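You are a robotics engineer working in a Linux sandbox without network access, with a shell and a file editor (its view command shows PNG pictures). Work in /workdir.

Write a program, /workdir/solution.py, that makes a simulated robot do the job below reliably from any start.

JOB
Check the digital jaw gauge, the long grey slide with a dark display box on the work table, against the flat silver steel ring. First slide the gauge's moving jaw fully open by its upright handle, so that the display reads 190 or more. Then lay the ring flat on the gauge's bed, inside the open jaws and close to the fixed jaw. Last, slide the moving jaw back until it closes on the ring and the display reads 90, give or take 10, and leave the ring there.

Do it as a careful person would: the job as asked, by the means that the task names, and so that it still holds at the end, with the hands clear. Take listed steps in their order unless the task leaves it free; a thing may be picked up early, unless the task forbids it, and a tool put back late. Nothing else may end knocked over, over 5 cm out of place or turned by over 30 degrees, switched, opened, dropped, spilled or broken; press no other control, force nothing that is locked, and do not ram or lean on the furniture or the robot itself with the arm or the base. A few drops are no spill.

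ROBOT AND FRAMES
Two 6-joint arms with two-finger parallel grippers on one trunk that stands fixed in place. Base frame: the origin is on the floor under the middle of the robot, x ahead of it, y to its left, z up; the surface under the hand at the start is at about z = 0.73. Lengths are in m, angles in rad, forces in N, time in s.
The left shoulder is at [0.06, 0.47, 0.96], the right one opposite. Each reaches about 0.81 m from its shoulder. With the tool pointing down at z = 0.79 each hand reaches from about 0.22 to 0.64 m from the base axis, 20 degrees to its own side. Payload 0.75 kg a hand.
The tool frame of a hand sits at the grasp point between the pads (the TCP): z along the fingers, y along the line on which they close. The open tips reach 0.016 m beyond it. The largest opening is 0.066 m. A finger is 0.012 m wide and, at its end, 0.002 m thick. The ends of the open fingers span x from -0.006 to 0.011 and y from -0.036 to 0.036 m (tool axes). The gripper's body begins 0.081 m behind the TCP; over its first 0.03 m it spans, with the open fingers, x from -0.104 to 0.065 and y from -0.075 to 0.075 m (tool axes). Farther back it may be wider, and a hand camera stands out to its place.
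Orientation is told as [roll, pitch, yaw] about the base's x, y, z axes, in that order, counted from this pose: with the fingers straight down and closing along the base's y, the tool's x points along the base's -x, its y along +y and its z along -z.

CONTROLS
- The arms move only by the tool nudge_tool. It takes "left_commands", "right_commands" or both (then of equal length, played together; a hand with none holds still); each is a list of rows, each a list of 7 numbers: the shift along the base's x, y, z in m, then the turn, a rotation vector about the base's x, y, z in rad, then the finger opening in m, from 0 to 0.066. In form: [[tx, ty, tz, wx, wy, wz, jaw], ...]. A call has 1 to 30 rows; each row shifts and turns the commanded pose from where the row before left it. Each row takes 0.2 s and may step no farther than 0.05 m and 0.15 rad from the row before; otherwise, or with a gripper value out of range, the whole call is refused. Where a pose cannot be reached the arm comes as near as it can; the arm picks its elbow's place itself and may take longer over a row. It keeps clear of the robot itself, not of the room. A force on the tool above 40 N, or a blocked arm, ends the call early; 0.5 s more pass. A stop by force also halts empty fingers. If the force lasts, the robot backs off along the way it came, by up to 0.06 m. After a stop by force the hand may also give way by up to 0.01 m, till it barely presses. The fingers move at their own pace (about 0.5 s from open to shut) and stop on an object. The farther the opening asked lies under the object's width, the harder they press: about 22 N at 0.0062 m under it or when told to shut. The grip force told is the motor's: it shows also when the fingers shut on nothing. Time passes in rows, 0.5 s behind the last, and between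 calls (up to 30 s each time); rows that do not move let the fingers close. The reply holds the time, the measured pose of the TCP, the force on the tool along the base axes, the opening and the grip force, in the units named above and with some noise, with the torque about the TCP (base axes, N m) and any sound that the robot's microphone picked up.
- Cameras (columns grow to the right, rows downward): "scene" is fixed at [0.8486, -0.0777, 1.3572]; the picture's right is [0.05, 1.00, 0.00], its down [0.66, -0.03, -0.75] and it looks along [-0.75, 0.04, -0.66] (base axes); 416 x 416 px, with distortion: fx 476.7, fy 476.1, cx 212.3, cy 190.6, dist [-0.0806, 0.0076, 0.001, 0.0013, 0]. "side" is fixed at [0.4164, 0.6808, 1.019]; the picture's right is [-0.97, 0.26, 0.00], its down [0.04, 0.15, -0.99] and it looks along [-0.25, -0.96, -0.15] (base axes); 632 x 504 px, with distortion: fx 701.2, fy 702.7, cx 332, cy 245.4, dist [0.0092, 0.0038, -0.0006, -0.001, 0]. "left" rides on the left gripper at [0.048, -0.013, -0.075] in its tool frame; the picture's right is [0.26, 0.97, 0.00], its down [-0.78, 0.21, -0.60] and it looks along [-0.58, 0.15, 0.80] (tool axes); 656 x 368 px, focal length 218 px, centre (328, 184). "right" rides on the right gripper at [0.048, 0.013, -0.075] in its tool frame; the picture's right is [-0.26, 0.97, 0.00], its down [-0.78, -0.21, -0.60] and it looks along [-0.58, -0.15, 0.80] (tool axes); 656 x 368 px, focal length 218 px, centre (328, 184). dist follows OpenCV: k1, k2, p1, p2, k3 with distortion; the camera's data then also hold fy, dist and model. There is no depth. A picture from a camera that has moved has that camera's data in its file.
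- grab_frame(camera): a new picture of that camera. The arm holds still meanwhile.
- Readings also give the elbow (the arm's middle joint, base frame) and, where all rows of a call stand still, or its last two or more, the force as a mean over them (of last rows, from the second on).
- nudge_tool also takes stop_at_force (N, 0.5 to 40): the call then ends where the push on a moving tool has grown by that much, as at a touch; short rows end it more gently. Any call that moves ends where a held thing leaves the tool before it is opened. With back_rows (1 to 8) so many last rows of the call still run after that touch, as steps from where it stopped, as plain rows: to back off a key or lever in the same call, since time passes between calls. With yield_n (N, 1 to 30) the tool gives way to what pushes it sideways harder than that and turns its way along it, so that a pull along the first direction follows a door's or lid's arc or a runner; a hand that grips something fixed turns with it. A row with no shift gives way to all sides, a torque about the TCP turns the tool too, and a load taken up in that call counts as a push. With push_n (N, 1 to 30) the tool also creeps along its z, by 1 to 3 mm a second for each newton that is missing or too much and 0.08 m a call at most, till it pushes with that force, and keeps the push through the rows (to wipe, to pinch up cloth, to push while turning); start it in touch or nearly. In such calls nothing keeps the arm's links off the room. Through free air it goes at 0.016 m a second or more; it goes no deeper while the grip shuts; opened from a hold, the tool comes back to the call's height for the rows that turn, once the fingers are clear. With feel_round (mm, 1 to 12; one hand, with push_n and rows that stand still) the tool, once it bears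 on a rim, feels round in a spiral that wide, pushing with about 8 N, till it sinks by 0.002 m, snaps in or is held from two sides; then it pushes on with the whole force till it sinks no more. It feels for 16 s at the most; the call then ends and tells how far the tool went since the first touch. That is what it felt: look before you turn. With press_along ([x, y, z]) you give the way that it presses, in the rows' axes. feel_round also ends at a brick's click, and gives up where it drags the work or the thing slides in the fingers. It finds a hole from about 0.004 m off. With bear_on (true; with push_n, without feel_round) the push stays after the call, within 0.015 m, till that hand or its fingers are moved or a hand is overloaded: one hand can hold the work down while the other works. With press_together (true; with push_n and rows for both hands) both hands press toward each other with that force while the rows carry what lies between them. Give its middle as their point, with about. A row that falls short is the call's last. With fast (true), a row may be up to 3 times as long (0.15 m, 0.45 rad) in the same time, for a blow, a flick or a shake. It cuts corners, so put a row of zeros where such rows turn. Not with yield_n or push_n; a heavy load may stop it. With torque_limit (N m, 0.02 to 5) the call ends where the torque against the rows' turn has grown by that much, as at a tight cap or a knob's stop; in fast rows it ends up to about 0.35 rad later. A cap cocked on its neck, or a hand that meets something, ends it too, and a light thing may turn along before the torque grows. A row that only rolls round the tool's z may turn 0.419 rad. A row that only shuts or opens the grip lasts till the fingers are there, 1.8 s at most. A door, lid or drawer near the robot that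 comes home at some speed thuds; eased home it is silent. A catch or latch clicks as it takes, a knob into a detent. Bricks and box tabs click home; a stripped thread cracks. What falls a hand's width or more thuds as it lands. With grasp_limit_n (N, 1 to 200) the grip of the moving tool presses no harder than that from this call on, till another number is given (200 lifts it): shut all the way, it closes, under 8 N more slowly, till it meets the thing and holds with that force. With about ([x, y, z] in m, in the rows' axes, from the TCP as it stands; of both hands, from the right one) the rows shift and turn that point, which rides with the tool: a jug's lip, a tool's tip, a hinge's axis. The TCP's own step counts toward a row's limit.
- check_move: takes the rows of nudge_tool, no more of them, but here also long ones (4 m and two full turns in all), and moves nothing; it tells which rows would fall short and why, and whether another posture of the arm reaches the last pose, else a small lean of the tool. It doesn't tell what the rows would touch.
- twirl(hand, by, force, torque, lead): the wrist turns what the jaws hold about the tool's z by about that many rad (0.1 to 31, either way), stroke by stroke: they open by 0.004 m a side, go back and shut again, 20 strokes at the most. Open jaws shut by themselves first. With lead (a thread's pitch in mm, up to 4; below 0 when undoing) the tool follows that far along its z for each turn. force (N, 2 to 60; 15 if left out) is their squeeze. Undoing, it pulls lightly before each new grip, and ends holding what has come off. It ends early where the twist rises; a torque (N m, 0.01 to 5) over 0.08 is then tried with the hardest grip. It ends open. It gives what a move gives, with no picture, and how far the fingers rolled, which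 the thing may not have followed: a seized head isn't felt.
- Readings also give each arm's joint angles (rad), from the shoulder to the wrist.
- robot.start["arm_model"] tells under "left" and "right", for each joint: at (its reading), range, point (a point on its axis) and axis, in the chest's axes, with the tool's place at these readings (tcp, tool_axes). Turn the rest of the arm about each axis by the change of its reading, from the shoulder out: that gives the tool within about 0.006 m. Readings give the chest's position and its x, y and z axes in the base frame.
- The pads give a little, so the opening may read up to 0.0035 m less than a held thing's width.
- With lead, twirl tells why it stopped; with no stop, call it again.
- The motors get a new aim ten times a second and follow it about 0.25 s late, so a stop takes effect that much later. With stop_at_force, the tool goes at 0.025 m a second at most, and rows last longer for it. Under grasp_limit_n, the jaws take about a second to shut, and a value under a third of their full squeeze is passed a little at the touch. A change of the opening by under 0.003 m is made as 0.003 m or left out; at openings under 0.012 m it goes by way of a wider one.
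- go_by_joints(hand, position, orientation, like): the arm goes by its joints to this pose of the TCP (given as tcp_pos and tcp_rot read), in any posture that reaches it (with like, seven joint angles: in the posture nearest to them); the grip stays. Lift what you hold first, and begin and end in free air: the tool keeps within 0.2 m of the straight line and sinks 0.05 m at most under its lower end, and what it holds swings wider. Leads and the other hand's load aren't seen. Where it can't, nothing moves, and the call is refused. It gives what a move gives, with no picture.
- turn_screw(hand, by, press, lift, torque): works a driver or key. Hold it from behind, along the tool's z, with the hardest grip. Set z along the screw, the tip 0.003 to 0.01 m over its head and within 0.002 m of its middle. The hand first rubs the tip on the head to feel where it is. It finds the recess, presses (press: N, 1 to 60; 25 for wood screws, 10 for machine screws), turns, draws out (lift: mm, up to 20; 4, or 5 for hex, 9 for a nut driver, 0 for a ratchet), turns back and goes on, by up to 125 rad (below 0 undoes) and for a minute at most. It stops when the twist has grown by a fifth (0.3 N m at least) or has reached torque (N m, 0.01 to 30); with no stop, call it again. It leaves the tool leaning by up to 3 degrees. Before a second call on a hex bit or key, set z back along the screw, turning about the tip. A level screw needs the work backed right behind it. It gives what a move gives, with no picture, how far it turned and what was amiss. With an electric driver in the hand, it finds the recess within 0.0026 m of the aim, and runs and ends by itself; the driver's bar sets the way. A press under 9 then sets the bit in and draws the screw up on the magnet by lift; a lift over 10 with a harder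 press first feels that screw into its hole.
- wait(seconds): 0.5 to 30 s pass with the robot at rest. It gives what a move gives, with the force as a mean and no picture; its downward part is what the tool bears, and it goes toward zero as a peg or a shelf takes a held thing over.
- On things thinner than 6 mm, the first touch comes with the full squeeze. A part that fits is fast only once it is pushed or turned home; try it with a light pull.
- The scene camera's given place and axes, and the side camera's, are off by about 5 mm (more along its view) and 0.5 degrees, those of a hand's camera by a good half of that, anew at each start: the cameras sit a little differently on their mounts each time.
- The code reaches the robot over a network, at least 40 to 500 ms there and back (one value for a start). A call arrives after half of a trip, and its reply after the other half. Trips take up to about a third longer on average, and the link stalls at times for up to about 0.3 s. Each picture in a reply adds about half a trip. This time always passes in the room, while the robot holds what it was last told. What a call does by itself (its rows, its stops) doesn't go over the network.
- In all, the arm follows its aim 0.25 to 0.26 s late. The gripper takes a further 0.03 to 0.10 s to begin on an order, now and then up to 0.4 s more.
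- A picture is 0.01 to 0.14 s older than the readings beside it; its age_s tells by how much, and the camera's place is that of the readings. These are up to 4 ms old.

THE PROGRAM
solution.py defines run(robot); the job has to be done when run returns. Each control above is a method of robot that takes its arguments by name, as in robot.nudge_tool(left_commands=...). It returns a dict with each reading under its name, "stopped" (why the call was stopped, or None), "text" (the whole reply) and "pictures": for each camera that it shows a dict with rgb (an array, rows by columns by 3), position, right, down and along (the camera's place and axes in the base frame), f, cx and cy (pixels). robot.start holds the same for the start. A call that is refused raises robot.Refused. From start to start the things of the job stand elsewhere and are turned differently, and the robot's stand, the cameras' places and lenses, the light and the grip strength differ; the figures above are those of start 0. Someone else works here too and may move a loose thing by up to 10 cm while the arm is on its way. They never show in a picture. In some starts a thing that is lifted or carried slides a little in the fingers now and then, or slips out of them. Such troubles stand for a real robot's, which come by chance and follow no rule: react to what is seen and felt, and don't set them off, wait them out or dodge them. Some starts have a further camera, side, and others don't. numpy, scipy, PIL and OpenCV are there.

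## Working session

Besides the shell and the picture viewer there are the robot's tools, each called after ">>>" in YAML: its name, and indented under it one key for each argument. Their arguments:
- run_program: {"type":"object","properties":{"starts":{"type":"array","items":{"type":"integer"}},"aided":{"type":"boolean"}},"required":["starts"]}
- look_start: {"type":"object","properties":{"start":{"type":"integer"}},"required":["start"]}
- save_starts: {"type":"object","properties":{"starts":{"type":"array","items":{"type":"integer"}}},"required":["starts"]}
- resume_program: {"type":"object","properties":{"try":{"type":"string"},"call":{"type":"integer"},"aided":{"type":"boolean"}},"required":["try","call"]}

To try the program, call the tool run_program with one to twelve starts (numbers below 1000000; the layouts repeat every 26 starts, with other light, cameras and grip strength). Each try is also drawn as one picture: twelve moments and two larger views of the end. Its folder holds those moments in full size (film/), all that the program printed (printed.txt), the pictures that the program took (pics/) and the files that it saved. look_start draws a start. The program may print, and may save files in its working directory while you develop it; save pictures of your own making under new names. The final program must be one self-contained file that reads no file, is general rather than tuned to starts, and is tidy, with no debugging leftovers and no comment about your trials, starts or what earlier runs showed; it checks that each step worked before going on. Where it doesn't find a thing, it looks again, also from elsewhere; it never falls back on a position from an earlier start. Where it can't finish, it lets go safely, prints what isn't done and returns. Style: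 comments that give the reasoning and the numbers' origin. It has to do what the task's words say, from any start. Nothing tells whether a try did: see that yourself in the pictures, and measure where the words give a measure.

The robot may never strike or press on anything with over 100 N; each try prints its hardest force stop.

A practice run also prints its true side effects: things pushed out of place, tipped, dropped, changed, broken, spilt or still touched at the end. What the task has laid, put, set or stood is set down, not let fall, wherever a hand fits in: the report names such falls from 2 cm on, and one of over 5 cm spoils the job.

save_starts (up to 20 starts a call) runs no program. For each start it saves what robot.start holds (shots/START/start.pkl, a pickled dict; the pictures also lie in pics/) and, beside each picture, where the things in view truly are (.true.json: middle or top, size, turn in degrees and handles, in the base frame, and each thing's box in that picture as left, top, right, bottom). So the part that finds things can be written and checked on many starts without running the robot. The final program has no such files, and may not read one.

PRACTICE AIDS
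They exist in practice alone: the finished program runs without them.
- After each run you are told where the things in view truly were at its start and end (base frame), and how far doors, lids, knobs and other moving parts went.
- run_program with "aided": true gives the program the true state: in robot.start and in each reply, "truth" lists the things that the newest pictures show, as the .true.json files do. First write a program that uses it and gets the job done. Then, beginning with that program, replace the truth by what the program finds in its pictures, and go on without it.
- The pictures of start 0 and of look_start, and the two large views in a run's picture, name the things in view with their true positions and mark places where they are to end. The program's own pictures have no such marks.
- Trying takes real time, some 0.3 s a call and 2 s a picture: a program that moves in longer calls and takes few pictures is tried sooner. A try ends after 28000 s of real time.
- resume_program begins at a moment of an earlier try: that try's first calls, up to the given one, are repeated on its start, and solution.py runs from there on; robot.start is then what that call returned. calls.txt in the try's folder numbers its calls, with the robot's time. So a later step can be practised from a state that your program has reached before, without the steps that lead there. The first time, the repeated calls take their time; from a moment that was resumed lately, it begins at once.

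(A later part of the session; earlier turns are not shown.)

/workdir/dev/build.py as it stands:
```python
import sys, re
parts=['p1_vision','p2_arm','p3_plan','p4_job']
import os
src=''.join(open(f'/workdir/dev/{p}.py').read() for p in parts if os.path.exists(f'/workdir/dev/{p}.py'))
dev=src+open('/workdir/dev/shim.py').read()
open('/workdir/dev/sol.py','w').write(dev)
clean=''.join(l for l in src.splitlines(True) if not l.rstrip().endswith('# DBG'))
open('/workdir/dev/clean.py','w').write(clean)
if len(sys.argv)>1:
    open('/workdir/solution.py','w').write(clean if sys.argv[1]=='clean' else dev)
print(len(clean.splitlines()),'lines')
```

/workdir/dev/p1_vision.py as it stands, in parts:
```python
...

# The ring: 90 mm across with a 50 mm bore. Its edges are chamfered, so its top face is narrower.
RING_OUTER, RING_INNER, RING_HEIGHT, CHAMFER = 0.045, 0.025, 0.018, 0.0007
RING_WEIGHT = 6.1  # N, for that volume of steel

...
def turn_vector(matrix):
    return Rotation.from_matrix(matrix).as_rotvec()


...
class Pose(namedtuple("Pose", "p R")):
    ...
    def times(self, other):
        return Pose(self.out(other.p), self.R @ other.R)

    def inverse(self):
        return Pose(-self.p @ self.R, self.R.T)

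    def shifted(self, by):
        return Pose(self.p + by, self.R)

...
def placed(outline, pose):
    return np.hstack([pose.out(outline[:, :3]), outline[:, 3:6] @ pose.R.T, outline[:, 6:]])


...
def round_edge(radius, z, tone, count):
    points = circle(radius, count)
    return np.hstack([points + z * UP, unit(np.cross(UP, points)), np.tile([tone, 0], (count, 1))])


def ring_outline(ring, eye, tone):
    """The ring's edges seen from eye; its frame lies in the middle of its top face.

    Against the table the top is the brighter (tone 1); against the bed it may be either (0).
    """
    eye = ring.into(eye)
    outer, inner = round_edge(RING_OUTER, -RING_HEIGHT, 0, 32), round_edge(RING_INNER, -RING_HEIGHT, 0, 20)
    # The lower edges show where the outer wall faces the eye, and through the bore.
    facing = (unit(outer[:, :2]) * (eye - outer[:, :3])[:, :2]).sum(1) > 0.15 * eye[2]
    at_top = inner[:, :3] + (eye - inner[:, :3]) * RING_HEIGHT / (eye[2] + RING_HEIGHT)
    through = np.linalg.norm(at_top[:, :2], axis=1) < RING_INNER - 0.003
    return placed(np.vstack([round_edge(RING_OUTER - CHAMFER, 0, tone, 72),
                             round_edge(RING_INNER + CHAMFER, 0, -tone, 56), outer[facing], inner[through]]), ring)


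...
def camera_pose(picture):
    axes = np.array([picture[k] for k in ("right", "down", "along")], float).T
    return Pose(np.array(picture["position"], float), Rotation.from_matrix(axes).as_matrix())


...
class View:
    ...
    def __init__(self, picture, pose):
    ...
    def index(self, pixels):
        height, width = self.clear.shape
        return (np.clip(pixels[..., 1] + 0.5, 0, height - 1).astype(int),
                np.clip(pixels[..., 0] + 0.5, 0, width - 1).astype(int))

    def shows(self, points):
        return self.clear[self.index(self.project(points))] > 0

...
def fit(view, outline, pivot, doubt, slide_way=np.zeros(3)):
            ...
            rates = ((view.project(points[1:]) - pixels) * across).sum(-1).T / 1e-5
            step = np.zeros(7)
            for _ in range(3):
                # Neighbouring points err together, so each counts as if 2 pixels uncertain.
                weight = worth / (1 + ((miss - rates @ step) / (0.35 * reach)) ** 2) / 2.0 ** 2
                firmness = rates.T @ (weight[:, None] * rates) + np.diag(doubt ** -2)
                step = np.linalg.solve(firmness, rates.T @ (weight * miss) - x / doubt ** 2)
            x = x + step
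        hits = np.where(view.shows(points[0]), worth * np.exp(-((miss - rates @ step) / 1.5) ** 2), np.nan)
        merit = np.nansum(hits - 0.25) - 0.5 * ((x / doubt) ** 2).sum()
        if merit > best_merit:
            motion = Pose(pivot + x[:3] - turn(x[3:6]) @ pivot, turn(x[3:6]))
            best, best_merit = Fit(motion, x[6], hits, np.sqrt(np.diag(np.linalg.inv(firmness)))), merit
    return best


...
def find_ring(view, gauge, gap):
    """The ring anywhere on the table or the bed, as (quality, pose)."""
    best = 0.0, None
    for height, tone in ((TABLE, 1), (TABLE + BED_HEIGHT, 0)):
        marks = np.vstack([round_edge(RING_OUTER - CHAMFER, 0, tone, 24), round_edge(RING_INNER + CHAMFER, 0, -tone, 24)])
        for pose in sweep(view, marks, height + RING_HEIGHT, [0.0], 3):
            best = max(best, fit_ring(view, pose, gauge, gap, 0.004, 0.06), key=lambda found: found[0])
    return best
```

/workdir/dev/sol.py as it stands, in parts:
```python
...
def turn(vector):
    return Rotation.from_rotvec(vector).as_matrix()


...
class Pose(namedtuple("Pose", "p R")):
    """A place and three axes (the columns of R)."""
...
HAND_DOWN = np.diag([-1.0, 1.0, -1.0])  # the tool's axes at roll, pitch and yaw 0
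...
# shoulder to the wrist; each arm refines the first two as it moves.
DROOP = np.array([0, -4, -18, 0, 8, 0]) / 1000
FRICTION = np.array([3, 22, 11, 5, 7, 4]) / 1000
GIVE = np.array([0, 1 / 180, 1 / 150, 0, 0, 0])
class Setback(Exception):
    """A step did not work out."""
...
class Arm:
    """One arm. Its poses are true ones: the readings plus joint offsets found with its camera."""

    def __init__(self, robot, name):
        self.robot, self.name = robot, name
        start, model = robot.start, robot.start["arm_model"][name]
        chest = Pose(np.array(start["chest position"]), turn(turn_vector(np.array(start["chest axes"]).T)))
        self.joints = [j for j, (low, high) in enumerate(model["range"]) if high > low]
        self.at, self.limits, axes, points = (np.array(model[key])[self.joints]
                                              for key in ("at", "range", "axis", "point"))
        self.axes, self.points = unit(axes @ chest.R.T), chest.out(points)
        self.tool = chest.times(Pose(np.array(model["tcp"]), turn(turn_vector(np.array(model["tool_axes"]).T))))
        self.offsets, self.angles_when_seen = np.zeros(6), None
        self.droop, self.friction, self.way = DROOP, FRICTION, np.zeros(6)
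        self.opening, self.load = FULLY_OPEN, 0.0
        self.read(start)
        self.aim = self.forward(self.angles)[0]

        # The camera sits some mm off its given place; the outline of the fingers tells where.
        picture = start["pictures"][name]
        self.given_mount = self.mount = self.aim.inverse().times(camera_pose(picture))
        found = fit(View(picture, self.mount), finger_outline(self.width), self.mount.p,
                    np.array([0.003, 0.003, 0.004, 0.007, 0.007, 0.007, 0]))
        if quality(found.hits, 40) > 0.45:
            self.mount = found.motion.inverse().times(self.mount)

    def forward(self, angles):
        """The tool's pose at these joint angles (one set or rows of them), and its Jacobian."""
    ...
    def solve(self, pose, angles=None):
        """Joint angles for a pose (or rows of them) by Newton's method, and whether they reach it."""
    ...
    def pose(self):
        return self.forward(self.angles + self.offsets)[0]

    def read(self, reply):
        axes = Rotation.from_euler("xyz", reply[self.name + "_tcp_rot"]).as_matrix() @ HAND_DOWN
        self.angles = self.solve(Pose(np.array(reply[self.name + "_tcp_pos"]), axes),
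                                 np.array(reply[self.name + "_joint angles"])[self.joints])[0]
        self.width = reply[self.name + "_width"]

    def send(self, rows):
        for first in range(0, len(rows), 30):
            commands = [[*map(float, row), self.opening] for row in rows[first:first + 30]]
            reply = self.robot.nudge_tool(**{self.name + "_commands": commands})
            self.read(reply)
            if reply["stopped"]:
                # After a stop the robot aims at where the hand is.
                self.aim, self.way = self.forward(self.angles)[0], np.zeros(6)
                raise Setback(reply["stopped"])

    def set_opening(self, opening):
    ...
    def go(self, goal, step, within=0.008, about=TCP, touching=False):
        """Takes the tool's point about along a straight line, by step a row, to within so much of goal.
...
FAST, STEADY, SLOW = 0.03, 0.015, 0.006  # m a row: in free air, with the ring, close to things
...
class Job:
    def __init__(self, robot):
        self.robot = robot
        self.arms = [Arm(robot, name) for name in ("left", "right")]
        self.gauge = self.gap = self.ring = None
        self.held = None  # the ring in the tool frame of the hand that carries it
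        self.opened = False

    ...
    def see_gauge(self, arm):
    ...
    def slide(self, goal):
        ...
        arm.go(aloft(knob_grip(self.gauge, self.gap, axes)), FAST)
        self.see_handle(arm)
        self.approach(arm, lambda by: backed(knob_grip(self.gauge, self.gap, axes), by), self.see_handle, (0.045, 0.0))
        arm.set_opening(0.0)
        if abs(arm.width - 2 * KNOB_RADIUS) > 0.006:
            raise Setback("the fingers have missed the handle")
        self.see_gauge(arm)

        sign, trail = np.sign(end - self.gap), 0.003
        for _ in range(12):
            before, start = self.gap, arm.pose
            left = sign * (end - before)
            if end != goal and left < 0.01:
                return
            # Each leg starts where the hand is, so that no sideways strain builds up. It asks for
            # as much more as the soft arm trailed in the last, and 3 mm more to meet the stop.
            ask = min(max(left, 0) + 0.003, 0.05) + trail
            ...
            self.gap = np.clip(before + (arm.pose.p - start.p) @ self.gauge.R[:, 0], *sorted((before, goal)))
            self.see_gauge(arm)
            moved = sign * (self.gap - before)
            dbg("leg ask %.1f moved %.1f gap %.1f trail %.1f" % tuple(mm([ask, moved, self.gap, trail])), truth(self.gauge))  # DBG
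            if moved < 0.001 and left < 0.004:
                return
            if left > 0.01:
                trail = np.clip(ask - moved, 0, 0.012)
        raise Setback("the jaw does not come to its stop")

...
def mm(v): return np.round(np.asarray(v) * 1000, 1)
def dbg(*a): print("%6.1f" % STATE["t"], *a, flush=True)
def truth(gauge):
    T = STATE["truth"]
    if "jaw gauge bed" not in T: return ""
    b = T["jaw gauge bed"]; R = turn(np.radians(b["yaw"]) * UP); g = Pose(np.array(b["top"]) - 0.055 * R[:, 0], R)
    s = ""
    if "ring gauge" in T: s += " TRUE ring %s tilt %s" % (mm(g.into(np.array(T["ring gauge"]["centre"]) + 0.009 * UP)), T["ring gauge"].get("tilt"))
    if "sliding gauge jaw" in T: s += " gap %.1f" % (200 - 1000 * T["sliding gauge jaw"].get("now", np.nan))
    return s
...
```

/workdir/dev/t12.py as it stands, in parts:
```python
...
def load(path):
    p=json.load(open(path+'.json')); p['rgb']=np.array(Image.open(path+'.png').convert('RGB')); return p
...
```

```bash
cd /workdir && export OMP_NUM_THREADS=1 && cat > dev/t13.py <<'EOF'
import sys; sys.path.insert(0,'/workdir/dev')
from sol import *
from scipy.optimize import least_squares
for runname in sys.argv[1:]:
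  L=pickle.load(open(f'runs/{runname}/log.pkl','rb'))
  class R: pass
  rb=R(); rb.start=L[0][2]
  for hand in ('left','right'):
    arms={n:Arm(rb,n) for n in('left','right')}
    aim={n:a.forward(a.angles)[0] for n,a in arms.items()}
    D=[];ep=0
    for i,(n,kw,rep) in enumerate(L[1:],1):
        if n=='nudge_tool':
            h='left' if 'left_commands' in kw else 'right'; a=arms[h]; m0=a.angles; last=None
            for r in kw[h+'_commands']:
                prev=aim[h]
                aim[h]=Pose(aim[h].p+r[:3],turn(r[3:6])@aim[h].R)
                if np.abs(r[:6]).max()>0: last=(prev,aim[h])
            for b in arms.values(): b.read(rep)
            if last:
              qa=a.solve(aim[h],a.angles)[0]; v=a.solve(last[1],a.angles)[0]-a.solve(last[0],a.angles)[0]
              ok=(v*(a.angles-m0)>0)&(np.abs(a.angles-m0)>0.006)&(np.abs(v)>0.004)
              if h==hand and rep[h+'_finger_force']<5 and len(kw[h+'_commands'])<30 and not rep['stopped']:
                J=a.forward(a.angles)[1]
                D.append((ep,a.angles,qa-a.angles,np.sign(v),ok,np.linalg.inv(J),J[2]))
            if rep['stopped']:
                ep+=1
                for k,b in arms.items(): aim[k]=b.forward(b.angles)[0]
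    if len(D)<8: continue
    print(runname,hand,len(D),[d[0] for d in D].count(0),'start rot',rb.start[hand+'_tcp_rot'])
    for name,use in (('joint+cart0',0),('grav+cart0',1),('both+cart0',2),('cart0+cart1',3)):
        def res(x):
            c=x[:6]; f=x[6:12]; g=x[12:18]; w=x[18:24]; c1=x[24:30]
            return np.concatenate([((lag-(Ji@c)*(e==0)-(Ji@c1)*(e>0)*(use==3)-s*f-g*(use in(0,2))-w*Jz*(use in(1,2)))*ok) for e,q,lag,s,ok,Ji,Jz in D]+[x*0.03])
        r=least_squares(res,np.zeros(30),loss='soft_l1',f_scale=0.004)
        e=r.fun[:-30].reshape(-1,6); ok=np.array([d[4] for d in D])
        print(' ',name,'rms',mm(np.sqrt((e**2).sum(0)/ok.sum(0))),*[mm(x) for x in r.x.reshape(-1,6) if np.abs(x).max()>1e-6])
EOF
python3 dev/t13.py 006_start0 005_start6 005_start26 004_start12 003_start0
```

```text
006_start0 left 15 10 start rot [0.01, 0.01, 0.0]
  joint+cart0 rms [6.2 5.4 3.4 4.9 3.8 3.4] [ 4.  -0.7 -3.9  8.   3.9 15.3] [ 3.4 15.  11.6  2.7  2.4  6.8] [ -1.2 -19.5  11.2   3.1  -2.5  -5. ]
  grav+cart0 rms [6.  3.6 3.6 3.1 3.8 4.1] [ 3.1 -1.6 -4.2  9.9  1.5  6.6] [ 4.2 17.3 12.1  2.6  2.7  8.1] [  -0.    38.7  -32.1 -136.4   11.4    0. ]
  both+cart0 rms [4.8 3.1 3.2 2.1 3.3 3.8] [ 1.2 -2.2 -3.5  8.9  4.  10. ] [ 2.9 18.6 11.8  3.2  2.9  6.7] [ -3.7   8.3 -42.8  -5.1  -6.8  -5.4] [   0.    52.3 -162.3 -208.1 -132.1   -0. ]
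  cart0+cart1 rms [3.1 5.3 5.6 6.6 8.9 3. ] [ 1.  -0.9  3.3  0.6  1.2  7.3] [-0.8 20.6 11.1  2.9  1.5  6. ] [-1.9  3.4 -0.8  5.1  5.2 -2. ]
006_start0 right 71 9 start rot [-0.007, 0.007, 0.003]
  joint+cart0 rms [ 3.4  7.9 14.2  3.5  7.1  5.7] [  1.7  -2.6  -4.9 -16.   14.7 -11.9] [ 3.5 22.8  6.4  3.   2.7  4.4] [  2.5 -20.9   0.8  -6.2 -11.    2.1]
  grav+cart0 rms [ 3.8  7.6 14.2  4.   7.3  5.5] [ 4.7  1.8 -3.1  0.3 -9.7 -3.3] [ 3.9 22.8  6.5  2.5  1.7  4.2] [   0.    40.8   -3.4 -179.1 -538.5   -0.2]
  both+cart0 rms [ 3.4  7.4 13.8  2.5  6.6  5.7] [ 2.6  0.9 -3.7 -5.6  4.1 -6.1] [ 3.6 23.4  7.   2.7  2.   4.4] [  2.1   9.1 -31.4  -5.6  -6.9   2.1] [  -0.    59.7 -117.5  -28.7 -259.2   -0.1]
  cart0+cart1 rms [ 3.8 11.4 16.7  3.3  8.2  4.4] [ 0.5 -1.4  1.3 -9.7 -1.6 -4.5] [ 1.6 20.9  5.9  2.2  0.7  5.1] [ -0.4   1.8   4.3  11.4 -16.3   1.4]
005_start26 left 10 10 start rot [0.01, 0.011, 0.0]
  joint+cart0 rms [ 3.7 11.4 10.5  6.7  5.7  5. ] [-1.3  0.2 -4.3 -2.9  1.7  4.6] [ 0.1 21.2 10.8  2.9 -2.8  1.6] [  5.5 -13.   -7.7 -18.3   9.5   5.3]
  grav+cart0 rms [ 4.5 11.8  8.9  8.4  4.3  4.6] [-3.2  2.1 -5.3 14.6 -3.4  4.2] [-0.1 21.9 12.   7.9  2.4  3.7] [   0.    22.3   47.2  -94.8 -159.4   -0. ]
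  both+cart0 rms [ 4.5 11.8  8.2  7.   2.3  5.6] [-5.5 -1.3 -6.2  4.3  1.4 -2.9] [ 1.  21.5 11.6  6.7  1.4  2.1] [ -4.5  12.8   7.9 -15.4   7.1   1.9] [  -0.    49.9   70.7 -140.7 -157.3   -0. ]
  cart0+cart1 rms [ 4.4 12.1 17.7  7.5  6.7  4.7] [ -1.9   1.4   0.2   6.4 -12.3   4.5] [-0.4 18.7  3.9  2.7 -2.7  3.6]
004_start12 right 14 14 start rot [-0.008, 0.007, 0.001]
  joint+cart0 rms [1.3 3.9 7.  6.5 8.3 2.9] [-4.   7.7 -5.7  0.1  3.1 51.6] [ 3.6 21.   8.5  3.7  1.8  3.4] [-10.9 -27.9   2.1  -6.5  11.2  40.6]
  grav+cart0 rms [1.9 4.3 8.2 5.5 9.5 2.8] [ -1.6   0.8  -7.5 -17.7   8.3   3.5] [ 3.1 22.1  9.   3.1  1.5  3.3] [  0.   58.4  13.   42.1 239.5   0. ]
  both+cart0 rms [1.3 3.6 7.  5.4 8.3 2.8] [-4.4  7.1 -6.5 -3.4  5.2 48.5] [ 3.6 21.5  8.3  3.   1.5  3.5] [-11.2  -1.8  13.   -6.    8.8  37.1] [ -0.   55.5  41.4 176.3  74.5   0. ]
  cart0+cart1 rms [ 3.2  7.  14.5  7.5 11.7  3.4] [-2.   1.9  4.2 -2.4 -3.4  5. ] [ 2.4 20.   4.2  2.   5.2  2.3]
```

```bash
cd /workdir && export OMP_NUM_THREADS=1 && python3 - <<'EOF'
import re
def sub(path, old, new, count=1):
    s=open(path).read()
    assert s.count(old)>=1, (path, old)
    assert count!=1 or s.count(old)==1, (path, old, s.count(old))
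    open(path,'w').write(s.replace(old,new))
P1,P2,P3,P4=('dev/p1_vision.py','dev/p2_arm.py','dev/p3_plan.py','dev/p4_job.py')
sub(P1,'''# The ring: 90 mm across with a 50 mm bore. Its edges are chamfered, so its top face is narrower.
RING_OUTER, RING_INNER, RING_HEIGHT, CHAMFER = 0.045, 0.025, 0.018, 0.0007
''','''# The ring: 90 mm across, as the task has it; bore and height measured in pictures.
RING_OUTER, RING_INNER, RING_HEIGHT = 0.045, 0.025, 0.018
RING_CHAMFER = 0.0004  # so much smaller its top face looks
''')
sub(P1,'''    return placed(np.vstack([round_edge(RING_OUTER - CHAMFER, 0, tone, 72),
                             round_edge(RING_INNER + CHAMFER, 0, -tone, 56), outer[facing], inner[through]]), ring)''',
'''    return placed(np.vstack([round_edge(RING_OUTER - RING_CHAMFER, 0, tone, 72),
                             round_edge(RING_INNER, 0, -tone, 56), outer[facing], inner[through]]), ring)''')
sub(P1,"round_edge(RING_OUTER - CHAMFER, 0, tone, 24), round_edge(RING_INNER + CHAMFER, 0, -tone, 24)","round_edge(RING_OUTER, 0, tone, 24), round_edge(RING_INNER, 0, -tone, 24)")
sub(P1,'''        hits = np.where(view.shows(points[0]), worth * np.exp(-((miss - rates @ step) / 1.5) ** 2), np.nan)
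''','''        # An edge is hit within 1.5 pixels or, from close by, within the 1 mm that it is rounded off.
        slack = np.maximum(1.5, 0.001 * view.focal[0] / np.linalg.norm(points[0] - view.pose.p, axis=1))
        hits = np.where(view.shows(points[0]), worth * np.exp(-((miss - rates @ step) / slack) ** 2), np.nan)
''')
sub(P2,'''DROOP = np.array([0, -4, -18, 0, 8, 0]) / 1000
FRICTION = np.array([3, 22, 11, 5, 7, 4]) / 1000''','''DROOP = np.array([0, -20, 3, 0, -7, 0]) / 1000
FRICTION = np.array([3, 21, 8, 3, 3, 4]) / 1000''')
sub(P2,'''    def __init__(self, robot, name):
        self.robot, self.name = robot, name
''','''    def __init__(self, robot, name, both):
        self.robot, self.name, self.both = robot, name, both
''')
sub(P2,'''        self.aim = self.forward(self.angles)[0]

''','''        self.aim = self.forward(self.angles + DROOP / 2)[0]

''')
sub(P2,"self.given_mount = self.mount = self.aim.inverse().times(camera_pose(picture))","self.given_mount = self.mount = self.pose.inverse().times(camera_pose(picture))")
sub(P2,'''            self.read(reply)
            if reply["stopped"]:
                # After a stop the robot aims at where the hand is.
                self.aim, self.way = self.forward(self.angles)[0], np.zeros(6)
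                raise Setback(reply["stopped"])
''','''            for arm in self.both:
                arm.read(reply)
                if reply["stopped"]:  # then the robot aims both hands at where they are
                    arm.aim, arm.way = arm.forward(arm.angles)[0], np.zeros(6)
            if reply["stopped"]:
                raise Setback(reply["stopped"])
''')
sub(P4,'''        self.arms = [Arm(robot, name) for name in ("left", "right")]
''','''        self.arms = []
        self.arms += [Arm(robot, name, self.arms) for name in ("left", "right")]
''')
s=open(P4).read()
a=s.index("        sign, trail = np.sign(end - self.gap), 0.003"); b=s.index('        raise Setback("the jaw does not come to its stop")')
s=s[:a]+'''        sign, trail = np.sign(end - self.gap), 0.002
        for _ in range(10):
            before, start = self.gap, arm.pose
            left = sign * (end - before)
            # Each leg starts where the hand is, so that no sideways strain builds up. It asks for
            # as much more as the soft arm trailed in the one before. The last leg is a short one,
            # and asks for 3 mm more, some 5 N, to meet the stop.
            last = left < 0.02
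            ask = trail + (max(left, 0) + 0.003 if last else min(left - 0.012, 0.05))
            arm.go(start.shifted(sign * ask * self.gauge.R[:, 0]), SLOW if last else 0.01, touching=True)
            self.gap = np.clip(before + (arm.pose.p - start.p) @ self.gauge.R[:, 0], *sorted((before, goal)))
            self.see_gauge(arm)
            dbg("leg ask %.1f moved %.1f gap %.1f trail %.1f" % tuple(mm([ask, sign * (self.gap - before), self.gap, trail])), truth(self.gauge))  # DBG
            if last and sign * (end - self.gap) < (0.0025 if end == goal else 0.01):
                return
            trail = np.clip(ask - sign * (self.gap - before), 0, 0.01)
'''+s[b:]
open(P4,'w').write(s)
EOF
sed -i 's/Arm(rb,n)/Arm(rb,n,[])/' dev/t*.py
python3 dev/build.py dev && python3 - <<'EOF'
import sys; sys.path.insert(0,'/workdir/dev')
from sol import *
from common import load
for i in (0,3,7,12):
    s,T=load(i)
    class R: start=s
    for n in('left','right'):
        a=Arm(R,n,[]); print(i,n,mm(a.aim.p-a.pose.p),mm(turn_vector(a.pose.R@HAND_DOWN.T)),mm(turn_vector(a.aim.R@HAND_DOWN.T)))
EOF
```

```text
973 lines
0 left [-0.1  0.2  4. ] [10.  10.  -0.1] [ 0.6  2.6 -0.1]
0 right [0.1 0.1 3.9] [-7.  7.  3.] [-0.1 -2.8  3. ]
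3 left [ 0.1 -0.1  4.3] [10.  9. -2.] [ 0.4  1.8 -2. ]
3 right [-0.4 -0.2  3.6] [-5. 12.  1.] [1.1 1.7 1. ]
7 left [-0.2  0.2  4. ] [13.   9.  -2.1] [ 3.6  1.6 -2.1]
7 right [-0.4 -0.4  3.4] [-7.  9.  0.] [ 0.7 -0.2  0. ]
12 left [ 0.2 -0.2  4.2] [ 7.  9. -2.] [-1.4  0.4 -2. ]
12 right [-0.2 -0.3  3.6] [-8.  7.  1.] [ 1.3 -0.6  1. ]
```

>>> run_program:
  starts: [0]
  aided: true

```text
start 0: the program ran to its end; ended at 394 s after 248 calls; force stops 7, the hardest at 40 N; side effects: ring gauge is still touched; ring gauge does not stay where it was left; picture: runs/007_start0/film.png
truly, at the start (base frame, m): sliding gauge jaw middle [0.449, -0.098, 0.782], slid to 0.19 (shut 0.0, open 0.2); ring gauge middle [0.234, 0.041, 0.739], turned -1.0 degrees; jaw gauge bed top [0.441, -0.067, 0.752], turned 103.0 degrees; aluminium blank middle [0.294, -0.268, 0.801], turned 90.0 degrees; nylon blank middle [0.317, -0.363, 0.801], turned 90.0 degrees; blank tray middle [0.364, -0.352, 0.745], turned 103.0 degrees; aluminium blank middle [0.339, -0.459, 0.801], turned 90.0 degrees; steel v-block middle [0.607, -0.336, 0.758], turned 107.0 degrees; digital kitchen scale middle [0.325, 0.296, 0.739], turned 103.0 degrees; brass slug middle [0.616, -0.067, 0.75], turned 90.0 degrees; stepped pin middle [0.529, 0.303, 0.792], turned 90.0 degrees; aluminium blank middle [0.611, 0.086, 0.793], turned 90.0 degrees; digital kitchen scale tare button middle [0.396, 0.369, 0.749], slid to -0.0 (shut 0.0, open 0.002); steel slug middle [0.702, -0.17, 0.755], turned 90.0 degrees; stepped pin middle [0.62, 0.222, 0.792], turned 90.0 degrees; chip brush middle [0.128, 0.394, 0.738], turned -177.0 degrees
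truly, at the end (base frame, m): sliding gauge jaw middle [0.405, 0.087, 0.782], slid to -0.0 (shut 0.0, open 0.2); ring gauge middle [0.255, 0.037, 0.758], turned 10.0 degrees; jaw gauge bed top [0.441, -0.067, 0.752], turned 103.0 degrees; aluminium blank middle [0.294, -0.268, 0.801], turned 90.0 degrees; digital kitchen scale middle [0.325, 0.296, 0.739], turned 103.0 degrees; chip brush middle [0.128, 0.394, 0.738], turned -177.0 degrees; nylon blank middle [0.317, -0.363, 0.801], turned 90.0 degrees; aluminium blank middle [0.611, 0.086, 0.793], turned 90.0 degrees; blank tray middle [0.364, -0.352, 0.745], turned 103.0 degrees; brass slug middle [0.616, -0.067, 0.75], turned 90.0 degrees; stepped pin middle [0.529, 0.303, 0.792], turned 90.0 degrees; marker pen middle [0.553, 0.596, 0.739], turned 163.0 degrees; stepped pin middle [0.62, 0.222, 0.792], turned 90.0 degrees
truly, parts that move: sliding gauge jaw slides from 0 (shut) to 200 (open) mm: 190 at the start, -0 to 190 on the way, -0 at the end; digital kitchen scale tare button slides from 0 (shut) to 2 (open) mm: -0 at the start, -0 to -0 on the way, -0 at the end
  12.4] err [-0.7  1.5 -1.1 -0.3  3.5 -0.5] False
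 386.8     #241 right [0.2487, 0.0112, 0.744] F [2.9, 1.7, 13.1] w 0.0208 22.1
 386.8     #242 grab_frame {'camera': 'right'}
 386.8   register q 0.00 n 0 move [0. 0. 0.] [0. 0. 0.] doubt [ 4.6  4.6  4.6 25.4 25.4 25.4  3. ] gap 200.1  TRUE ring [206.  151.9  -4. ] tilt 0 gap 200.0
 386.8   ring q 0.61 [202.8 154.8   1.7] tilt [ 9.6 -9.5] moved [-0.4 -2.2  0.5] in tool [  1.5 -35.1  -0.7] [-160.3   -1.7 -987.1]  TRUE ring [206.  151.9  -4. ] tilt 0 gap 200.0
 388.6     #243 right [0.2469, 0.008, 0.7537] F [2.0, 4.2, -17.4] w 0.0208 22.2
 388.6    follow right 3 way [ 1 -1  1 -1  1  1] short [-3.2 -3.6 -3.3  8.2 -9.1 -0.8] fric [ 3.3 24.3 13.8  4.1  6.   2.3] droop [  5.3 -11.1  -2.2 -16.3   1.6  12.4] err [ 1.9  3.4  2.7 17.2 -0.8 -7.8] True
 389.6     #244 right [0.2527, 0.0194, 0.7632] F [-0.3, 1.8, -15.7] w 0.0208 22.2
 389.6    follow right 1 way [-1 -1 -1  1 -1  1] short [ 0.2 -1.7 30.1  1.3 -6.3 -5.9] fric [ 3.3 26.1 13.8  4.1  1.5  2.3] droop [  2.1 -12.9  -5.5  -8.   -3.   11.6] err [ -3.9  -8.   -6.8 -19.1   9.6   4.5] True
 390.6     #245 right [0.2508, 0.0149, 0.7594] F [8.0, 20.0, -16.4] w 0.0208 22.1
 390.6    follow right 1 way [-1 -1  1  1 -1 -1] short [ 2.9  4.5  2.1 -7.4 10.7 10.7] fric [ 3.2 26.1  4.   4.7  4.7  2.3] droop [  2.2 -14.6   4.7  -7.4  -6.2   5.7] err [ -2.   -3.5  -3.  -19.5   2.5  -2.5] True
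 391.6     #246 right [0.2492, 0.011, 0.759] F [0.4, 0.8, -0.8] w 0.0208 21.7
 391.6    follow right 1 way [ 1  1  1 -1  1  1] short [-1.   7.4 -4.4  6.  -0.3 -4.8] fric [ 3.2 26.1  5.1  4.7  4.7  2. ] droop [  5.1 -10.1   5.8 -14.8   4.6  16.2] err [-0.4  0.4 -2.6  0.3  5.6  0.7] True
 391.6     #247 grab_frame {'camera': 'right'}
 391.6   register q 0.01 n 7 move [-1.  -0.1 -0.6] [-2.   3.   3.3] doubt [ 2.8  4.   3.4 21.5 21.9 18.9  3. ] gap 200.1  TRUE ring [206.  151.9  11. ] tilt 0 gap 200.0
 391.6   ring q 0.63 [202.9 154.7  16. ] tilt [ 9.5 -0.5] moved [ 0.1  0.  -0.1] in tool [  1.7 -35.2  -0.7] [-161.6  -10.3 -986.8]  TRUE ring [206.  151.9  11. ] tilt 0 gap 200.0
 393.5     #248 right [0.2458, 0.0025, 0.7662] F [1.2, 4.2, -1.6] w 0.0208 21.5 stopped in row 5 (right hand): the force on the tool passed its limit at 40 N (the readings are from after the stop); the commanded pose is now the measured one
Setback: stopped in row 5 (right hand): the force on the tool passed its limit at 40 N (the readings are from after the stop); the commanded pose is now the measured one
Not done.
```

```bash
cd /workdir && grep -n -v -E "follow|offsets" runs/007_start0/printed.txt | cut -c1-250 | awk 'NR>55' | head -90
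```

```text
84:  50.0   register q 0.72 n 417 move [-4.7  1.   0.7] [-28.7 -11.2  30.4] doubt [0.8 1.5 0.5 5.9 4.5 3.  0.8] gap 136.2  TRUE ring [206.8 177.4  -4. ] tilt 0 gap 136.2
86:  51.9     #34 left [0.4053, 0.0322, 0.8681] F [2.6, -5.3, 5.1] w 0.066 0.1
88:  52.9     #35 left [0.4038, 0.0264, 0.8741] F [-0.4, 1.9, -8.4] w 0.066 0.1
90:  52.9     #36 grab_frame {'camera': 'left'}
91:  52.9   register q 0.64 n 322 move [ 2.2  0.5 -0.8] [-3.5  4.7 -4.4] doubt [0.5 1.3 0.4 5.7 3.9 3.1 0.9] gap 135.5  TRUE ring [206.8 177.4  -4. ] tilt 0 gap 136.2
93:  52.9 stage 0.045 miss [-3.8 -0.1  1.4] 5.2
94:  55.6     #37 left [0.4202, 0.0253, 0.8322] F [-8.0, 10.1, 3.6] w 0.066 0.0
96:  56.6     #38 left [0.4203, 0.0261, 0.8311] F [-5.7, 7.7, 2.1] w 0.066 0.0
98:  57.6     #39 left [0.418, 0.0273, 0.8268] F [2.7, -2.4, 4.3] w 0.066 0.0
100:  58.6     #40 left [0.4185, 0.0263, 0.8273] F [11.5, -16.9, -5.0] w 0.066 0.0
102:  58.6     #41 grab_frame {'camera': 'left'}
103:  58.6   register q 0.64 n 200 move [ 0.2  0.2 -0.5] [-2.4  0.4  2.5] doubt [0.3 1.3 0.3 6.  4.4 6.3 1.3] gap 135.1  TRUE ring [206.8 177.4  -4. ] tilt 0 gap 136.2
105:  58.6 stage 0.0 miss [-1.   0.2 -2.2] 5.1
106:  60.3     #42 left [0.418, 0.0264, 0.8273] F [2.9, -3.5, -4.2] w 0.0254 22.0
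107:  60.3     #43 grab_frame {'camera': 'left'}
108:  60.3   register q 0.56 n 216 move [ 0.2 -0.3 -0.3] [ 1.   4.8 -1.4] doubt [0.3 1.1 0.3 4.9 4.1 4.7 1. ] gap 136.1  TRUE ring [206.8 177.4  -4. ] tilt 0 gap 136.5
110:  62.7     #44 left [0.4054, 0.0803, 0.8272] F [14.5, -18.5, -1.9] w 0.0254 21.7
112:  62.7     #45 grab_frame {'camera': 'left'}
113:  62.7   register q 0.66 n 205 move [ 1.6 -2.3  0.7] [3.  1.5 1.1] doubt [0.3 0.9 0.7 4.8 5.3 3.3 0.9] gap 191.7  TRUE ring [206.8 177.4  -4. ] tilt 0 gap 191.8
115:  62.7 leg ask 52.0 moved 55.5 gap 191.7 trail 2.0  TRUE ring [206.8 177.4  -4. ] tilt 0 gap 191.8
116:  64.2     #46 left [0.4036, 0.0884, 0.8269] F [18.5, -23.7, -4.5] w 0.0254 21.8
118:  64.2     #47 grab_frame {'camera': 'left'}
119:  64.2   register q 0.68 n 209 move [ 0.2  0.2 -0. ] [-0.1 -3.2 -1.8] doubt [0.3 0.7 0.7 4.4 5.  2.7 0.7] gap 200.0  TRUE ring [206.8 177.4  -4. ] tilt 0 gap 200.0
121:  64.2 leg ask 11.3 moved 8.3 gap 200.0 trail 0.0  TRUE ring [206.8 177.4  -4. ] tilt 0 gap 200.0
122:  65.8     #48 left [0.4018, 0.0913, 0.8317] F [-0.8, -0.5, -6.9] w 0.0502 0.1
123:  68.0     #49 left [0.3941, 0.0874, 0.876] F [-1.2, 2.1, -8.3] w 0.0502 0.0
125:  69.2     #50 left [0.38, 0.0835, 0.9369] F [-0.2, 2.5, -9.6] w 0.0502 0.0
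127:  70.2     #51 left [0.3792, 0.0917, 0.9248] F [0.8, -4.2, 5.2] w 0.0502 0.0
129:  73.8     #52 left [0.2971, 0.4673, 1.0506] F [0.8, -1.6, -8.4] w 0.066 0.2
131:  73.8     #53 grab_frame {'camera': 'scene'}
132:  73.8   register q 0.68 n 687 move [-0.  -0.2 -0.1] [ 1.   2.3 -1.6] doubt [1.  0.3 1.4 4.4 6.5 3.4 3. ] gap None  TRUE ring [206.8 177.4  -4. ] tilt 0 gap 200.0
133:  73.8 survey ring q 0.91 [207.9 178.6  -4.3] [0.2333 0.038  0.7477] tilt [21.8  1.1] gap 200.0  TRUE ring [206.8 177.4  -4. ] tilt 0 gap 200.0
134:  73.8   register q 0.68 n 808 move [-0.   0.  -0.1] [0.3 0.2 0.3] doubt [0.7 0.3 1.  3.2 4.1 2.5 0.6] gap 200.7  TRUE ring [206.8 177.4  -4. ] tilt 0 gap 200.0
135:  73.8 carry left 1 lean -20 yaw 80 -> 170 cost 12.5 = 3.7 + 7.3 near 2.8 3.5
136:  73.8 carry right 1 lean 10 yaw 100 -> 90 cost 4.5 = 1.4 + 2.7 near 1.0 1.7
137:  73.8 carry left -1 lean 25 yaw -140 -> -50 cost 7.4 = 1.0 + 4.2 near 0.7 2.2
138:  73.8 carry right -1 lean 15 yaw 170 -> 10 cost 4.1 = 1.1 + 1.8 near 0.8 1.4
139:  82.5     #54 right [0.2882, -0.1177, 0.9565] F [-8.1, -11.0, -3.1] w 0.0449 0.1
140:  85.3     #55 right [0.2794, -0.0045, 0.9167] F [-11.1, -19.8, -2.8] w 0.0449 0.1
142:  86.3     #56 right [0.28, -0.0036, 0.9181] F [-0.1, 2.2, -4.7] w 0.0449 0.0
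144:  87.3     #57 right [0.2813, -0.0025, 0.921] F [7.0, 14.4, -1.8] w 0.0449 0.1
146:  87.3     #58 grab_frame {'camera': 'right'}
147:  87.3   register q 0.13 n 18 move [ 2.4 -1.7 -0.9] [-14.1  -3.7 -20.5] doubt [ 6.3  7.7  8.4 32.8 35.  37.1  3. ] gap 200.7  TRUE ring [206.8 177.4  -4. ] tilt 0 gap 200.0
148:  87.3   ring q 0.86 [205.6 174.5  -7.2] tilt [15.  12.4] moved [ 4.4 -1.3 -3. ] in tool [  5.6 -34.9 184. ] [-273.1   -1.  -962. ]  TRUE ring [206.8 177.4  -4. ] tilt 0 gap 200.0
149:  90.2     #59 right [0.2586, 0.0018, 0.8326] F [1.8, 2.9, 6.0] w 0.0449 0.0
151:  90.2     #60 grab_frame {'camera': 'right'}
152:  90.2   register q 0.12 n 16 move [ 2.5 -2.  -0.2] [-13.5   2.4 -12.5] doubt [ 4.9  7.7  6.6 37.1 27.6 32.4  3. ] gap 200.7  TRUE ring [206.8 177.4  -4. ] tilt 0 gap 200.0
153:  90.2   ring q 0.87 [204.3 176.   -6.6] tilt [ 9.2 12.9] moved [-1.1 -1.6  0.6] in tool [  0.  -32.9  93.2] [-267.1   -3.  -963.7]  TRUE ring [206.8 177.4  -4. ] tilt 0 gap 200.0
154:  90.2 stage 0.09 miss [3.  1.4 2.3] 9.2
155:  92.2     #61 right [0.2403, 0.0017, 0.7826] F [1.2, 2.1, 5.4] w 0.0449 0.1
157:  92.2     #62 grab_frame {'camera': 'right'}
158:  92.2   register q 0.00 n 0 move [0. 0. 0.] [0. 0. 0.] doubt [ 9.  9.  9. 50. 50. 50.  3.] gap 200.7  TRUE ring [206.8 177.4  -4. ] tilt 0 gap 200.0
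159:  92.2   ring q 0.83 [203.7 176.4  -5.6] tilt [10.7 10.1] moved [-0.3 -0.7  1. ] in tool [  2.8 -35.3  39.9] [-256.8   -8.1 -966.4]  TRUE ring [206.8 177.4  -4. ] tilt 0 gap 200.0
160:  92.2 stage 0.04 miss [-1.6 -0.3 -0. ] 10.2
161:  94.7     #63 right [0.2322, 0.0008, 0.7473] F [-1.4, -4.4, 4.9] w 0.0449 0.0
163:  95.7     #64 right [0.2324, 0.0044, 0.7489] F [0.2, -0.5, -8.3] w 0.0449 0.1
165:  95.7     #65 grab_frame {'camera': 'right'}
166:  95.7   register q 0.00 n 0 move [0. 0. 0.] [0. 0. 0.] doubt [ 9.  9.  9. 50. 50. 50.  3.] gap 200.7  TRUE ring [206.8 177.4  -4. ] tilt 0 gap 200.0
167:  95.7   ring q 0.80 [203.6 176.6  -5. ] tilt [ 2.4 11.4] moved [-0.1 -0.2  0.6] in tool [  0.9 -33.5   5.4] [-272.     0.4 -962.3]  TRUE ring [206.8 177.4  -4. ] tilt 0 gap 200.0
168:  95.7 stage 0.006 miss [ 0.3  1.5 -0.8] 13.9
169:  97.3     #66 right [0.2307, 0.0042, 0.7439] F [4.7, 5.6, 10.7] w 0.0449 0.4
171:  98.5     #67 right [0.2305, 0.0036, 0.7438] F [5.3, 8.7, 10.5] w 0.0205 21.9
172:  98.5     #68 grab_frame {'camera': 'right'}
173:  98.5   register q 0.00 n 0 move [0. 0. 0.] [0. 0. 0.] doubt [ 9.  9.  9. 50. 50. 50.  3.] gap 200.7  TRUE ring [206.6 176.4  -4. ] tilt 0 gap 200.0
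174:  98.5   ring q 0.61 [203.4 175.6  -4.7] tilt [17.2  9.5] moved [ 1.1 -0.2  0. ] in tool [  1.5 -34.9  -0.5] [-247.8   -0.6 -968.8]  TRUE ring [206.6 176.4  -4. ] tilt 0 gap 200.0
175: 100.5     #69 right [0.2394, 0.0075, 0.7617] F [0.0, 0.3, -15.8] w 0.0205 22.2
177: 101.5     #70 right [0.234, 0.0042, 0.7564] F [0.9, 0.0, -0.8] w 0.0205 22.3
179: 101.5     #71 grab_frame {'camera': 'right'}
180: 101.5   register q 0.00 n 0 move [0. 0. 0.] [0. 0. 0.] doubt [ 9.  9.  9. 50. 50. 50.  3.] gap 200.7  TRUE ring [205.9 173.5   9. ] tilt 0 gap 200.0
181: 101.5   ring q 0.55 [203.1 172.6   8. ] tilt [17.5  5.4] moved [ 0.1 -0.1  0. ] in tool [  1.6 -34.7  -0.5] [-251.6   -2.5 -967.8]  TRUE ring [205.9 173.5   9. ] tilt 0 gap 200.0
182: 103.2     #72 right [0.2307, -0.0027, 0.7589] F [1.0, 4.9, -2.0] w 0.0205 21.6 stopped in row 4 (right hand): the force on the tool passed its limit at 40 N (the readings are from after the stop); the commanded pose is now the measured one
183:Setback: stopped in row 4 (right hand): the force on the tool passed its limit at 40 N (the readings are from after the stop); the commanded pose is now the measured one
184: 104.4     #73 right [0.2299, -0.0025, 0.7589] F [0.0, 2.6, 0.9] w 0.0452 0.1
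185: 106.6     #74 right [0.2414, 0.002, 0.8059] F [-1.3, 0.8, -8.9] w 0.0452 0.0
187: 108.4     #75 right [0.2783, 0.0015, 0.9364] F [0.4, 1.2, -8.8] w 0.0452 0.1
189: 109.4     #76 right [0.2753, -0.0042, 0.9224] F [1.4, 1.3, 3.9] w 0.0452 0.0
191: 116.0     #77 right [0.2973, -0.3523, 1.0376] F [11.8, 6.7, 1.9] w 0.066 0.1
192: 118.8     #78 right [0.3028, -0.4716, 1.0616] F [-8.9, 0.1, -7.1] w 0.066 0.0
194: 118.8     #79 grab_frame {'camera': 'scene'}
195: 118.8   register q 0.68 n 687 move [-0.1 -0.2 -0.1] [ 1.   2.3 -1.6] doubt [1.  0.3 1.4 4.4 6.5 3.4 3. ] gap None  TRUE ring [201.5 176.6  -4. ] tilt 0 gap 200.0
196: 118.8 survey ring q 0.93 [202.6 177.5  -3.7] [0.2356 0.0331 0.7483] tilt [18.   2.9] gap 200.0  TRUE ring [201.5 176.6  -4. ] tilt 0 gap 200.0
197: 118.8   register q 0.68 n 808 move [-0.1  0.  -0.1] [0.3 0.3 0.3] doubt [0.7 0.3 1.  3.2 4.1 2.5 0.6] gap 200.7  TRUE ring [201.5 176.6  -4. ] tilt 0 gap 200.0
198: 118.8 carry left 1 lean -20 yaw 90 -> 170 cost 11.9 = 3.2 + 7.3 near 1.7 3.5
199: 118.8 carry right 1 lean 15 yaw 110 -> 100 cost 4.4 = 1.2 + 2.5 near 0.8 1.5
200: 118.8 carry left -1 lean 25 yaw -140 -> -50 cost 7.5 = 1.0 + 4.2 near 0.8 2.2
201: 118.8 carry right -1 lean 10 yaw 170 -> 20 cost 3.9 = 1.4 + 1.8 near 1.2 1.3
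202: 128.0     #80 right [0.2768, -0.1191, 0.964] F [-8.2, -12.6, -3.7] w 0.0449 0.2
203: 130.8     #81 right [0.2674, -0.0046, 0.9287] F [-1.1, -3.3, 3.7] w 0.0449 0.1
205: 130.8     #82 grab_frame {'camera': 'right'}
206: 130.8   register q 0.10 n 15 move [ 2.6 -2.1 -0.9] [-16.   -1.7 -17.1] doubt [ 6.6  7.8  8.4 32.9 33.7 40.2  3. ] gap 200.7  TRUE ring [201.5 176.6  -4. ] tilt 0 gap 200.0
```

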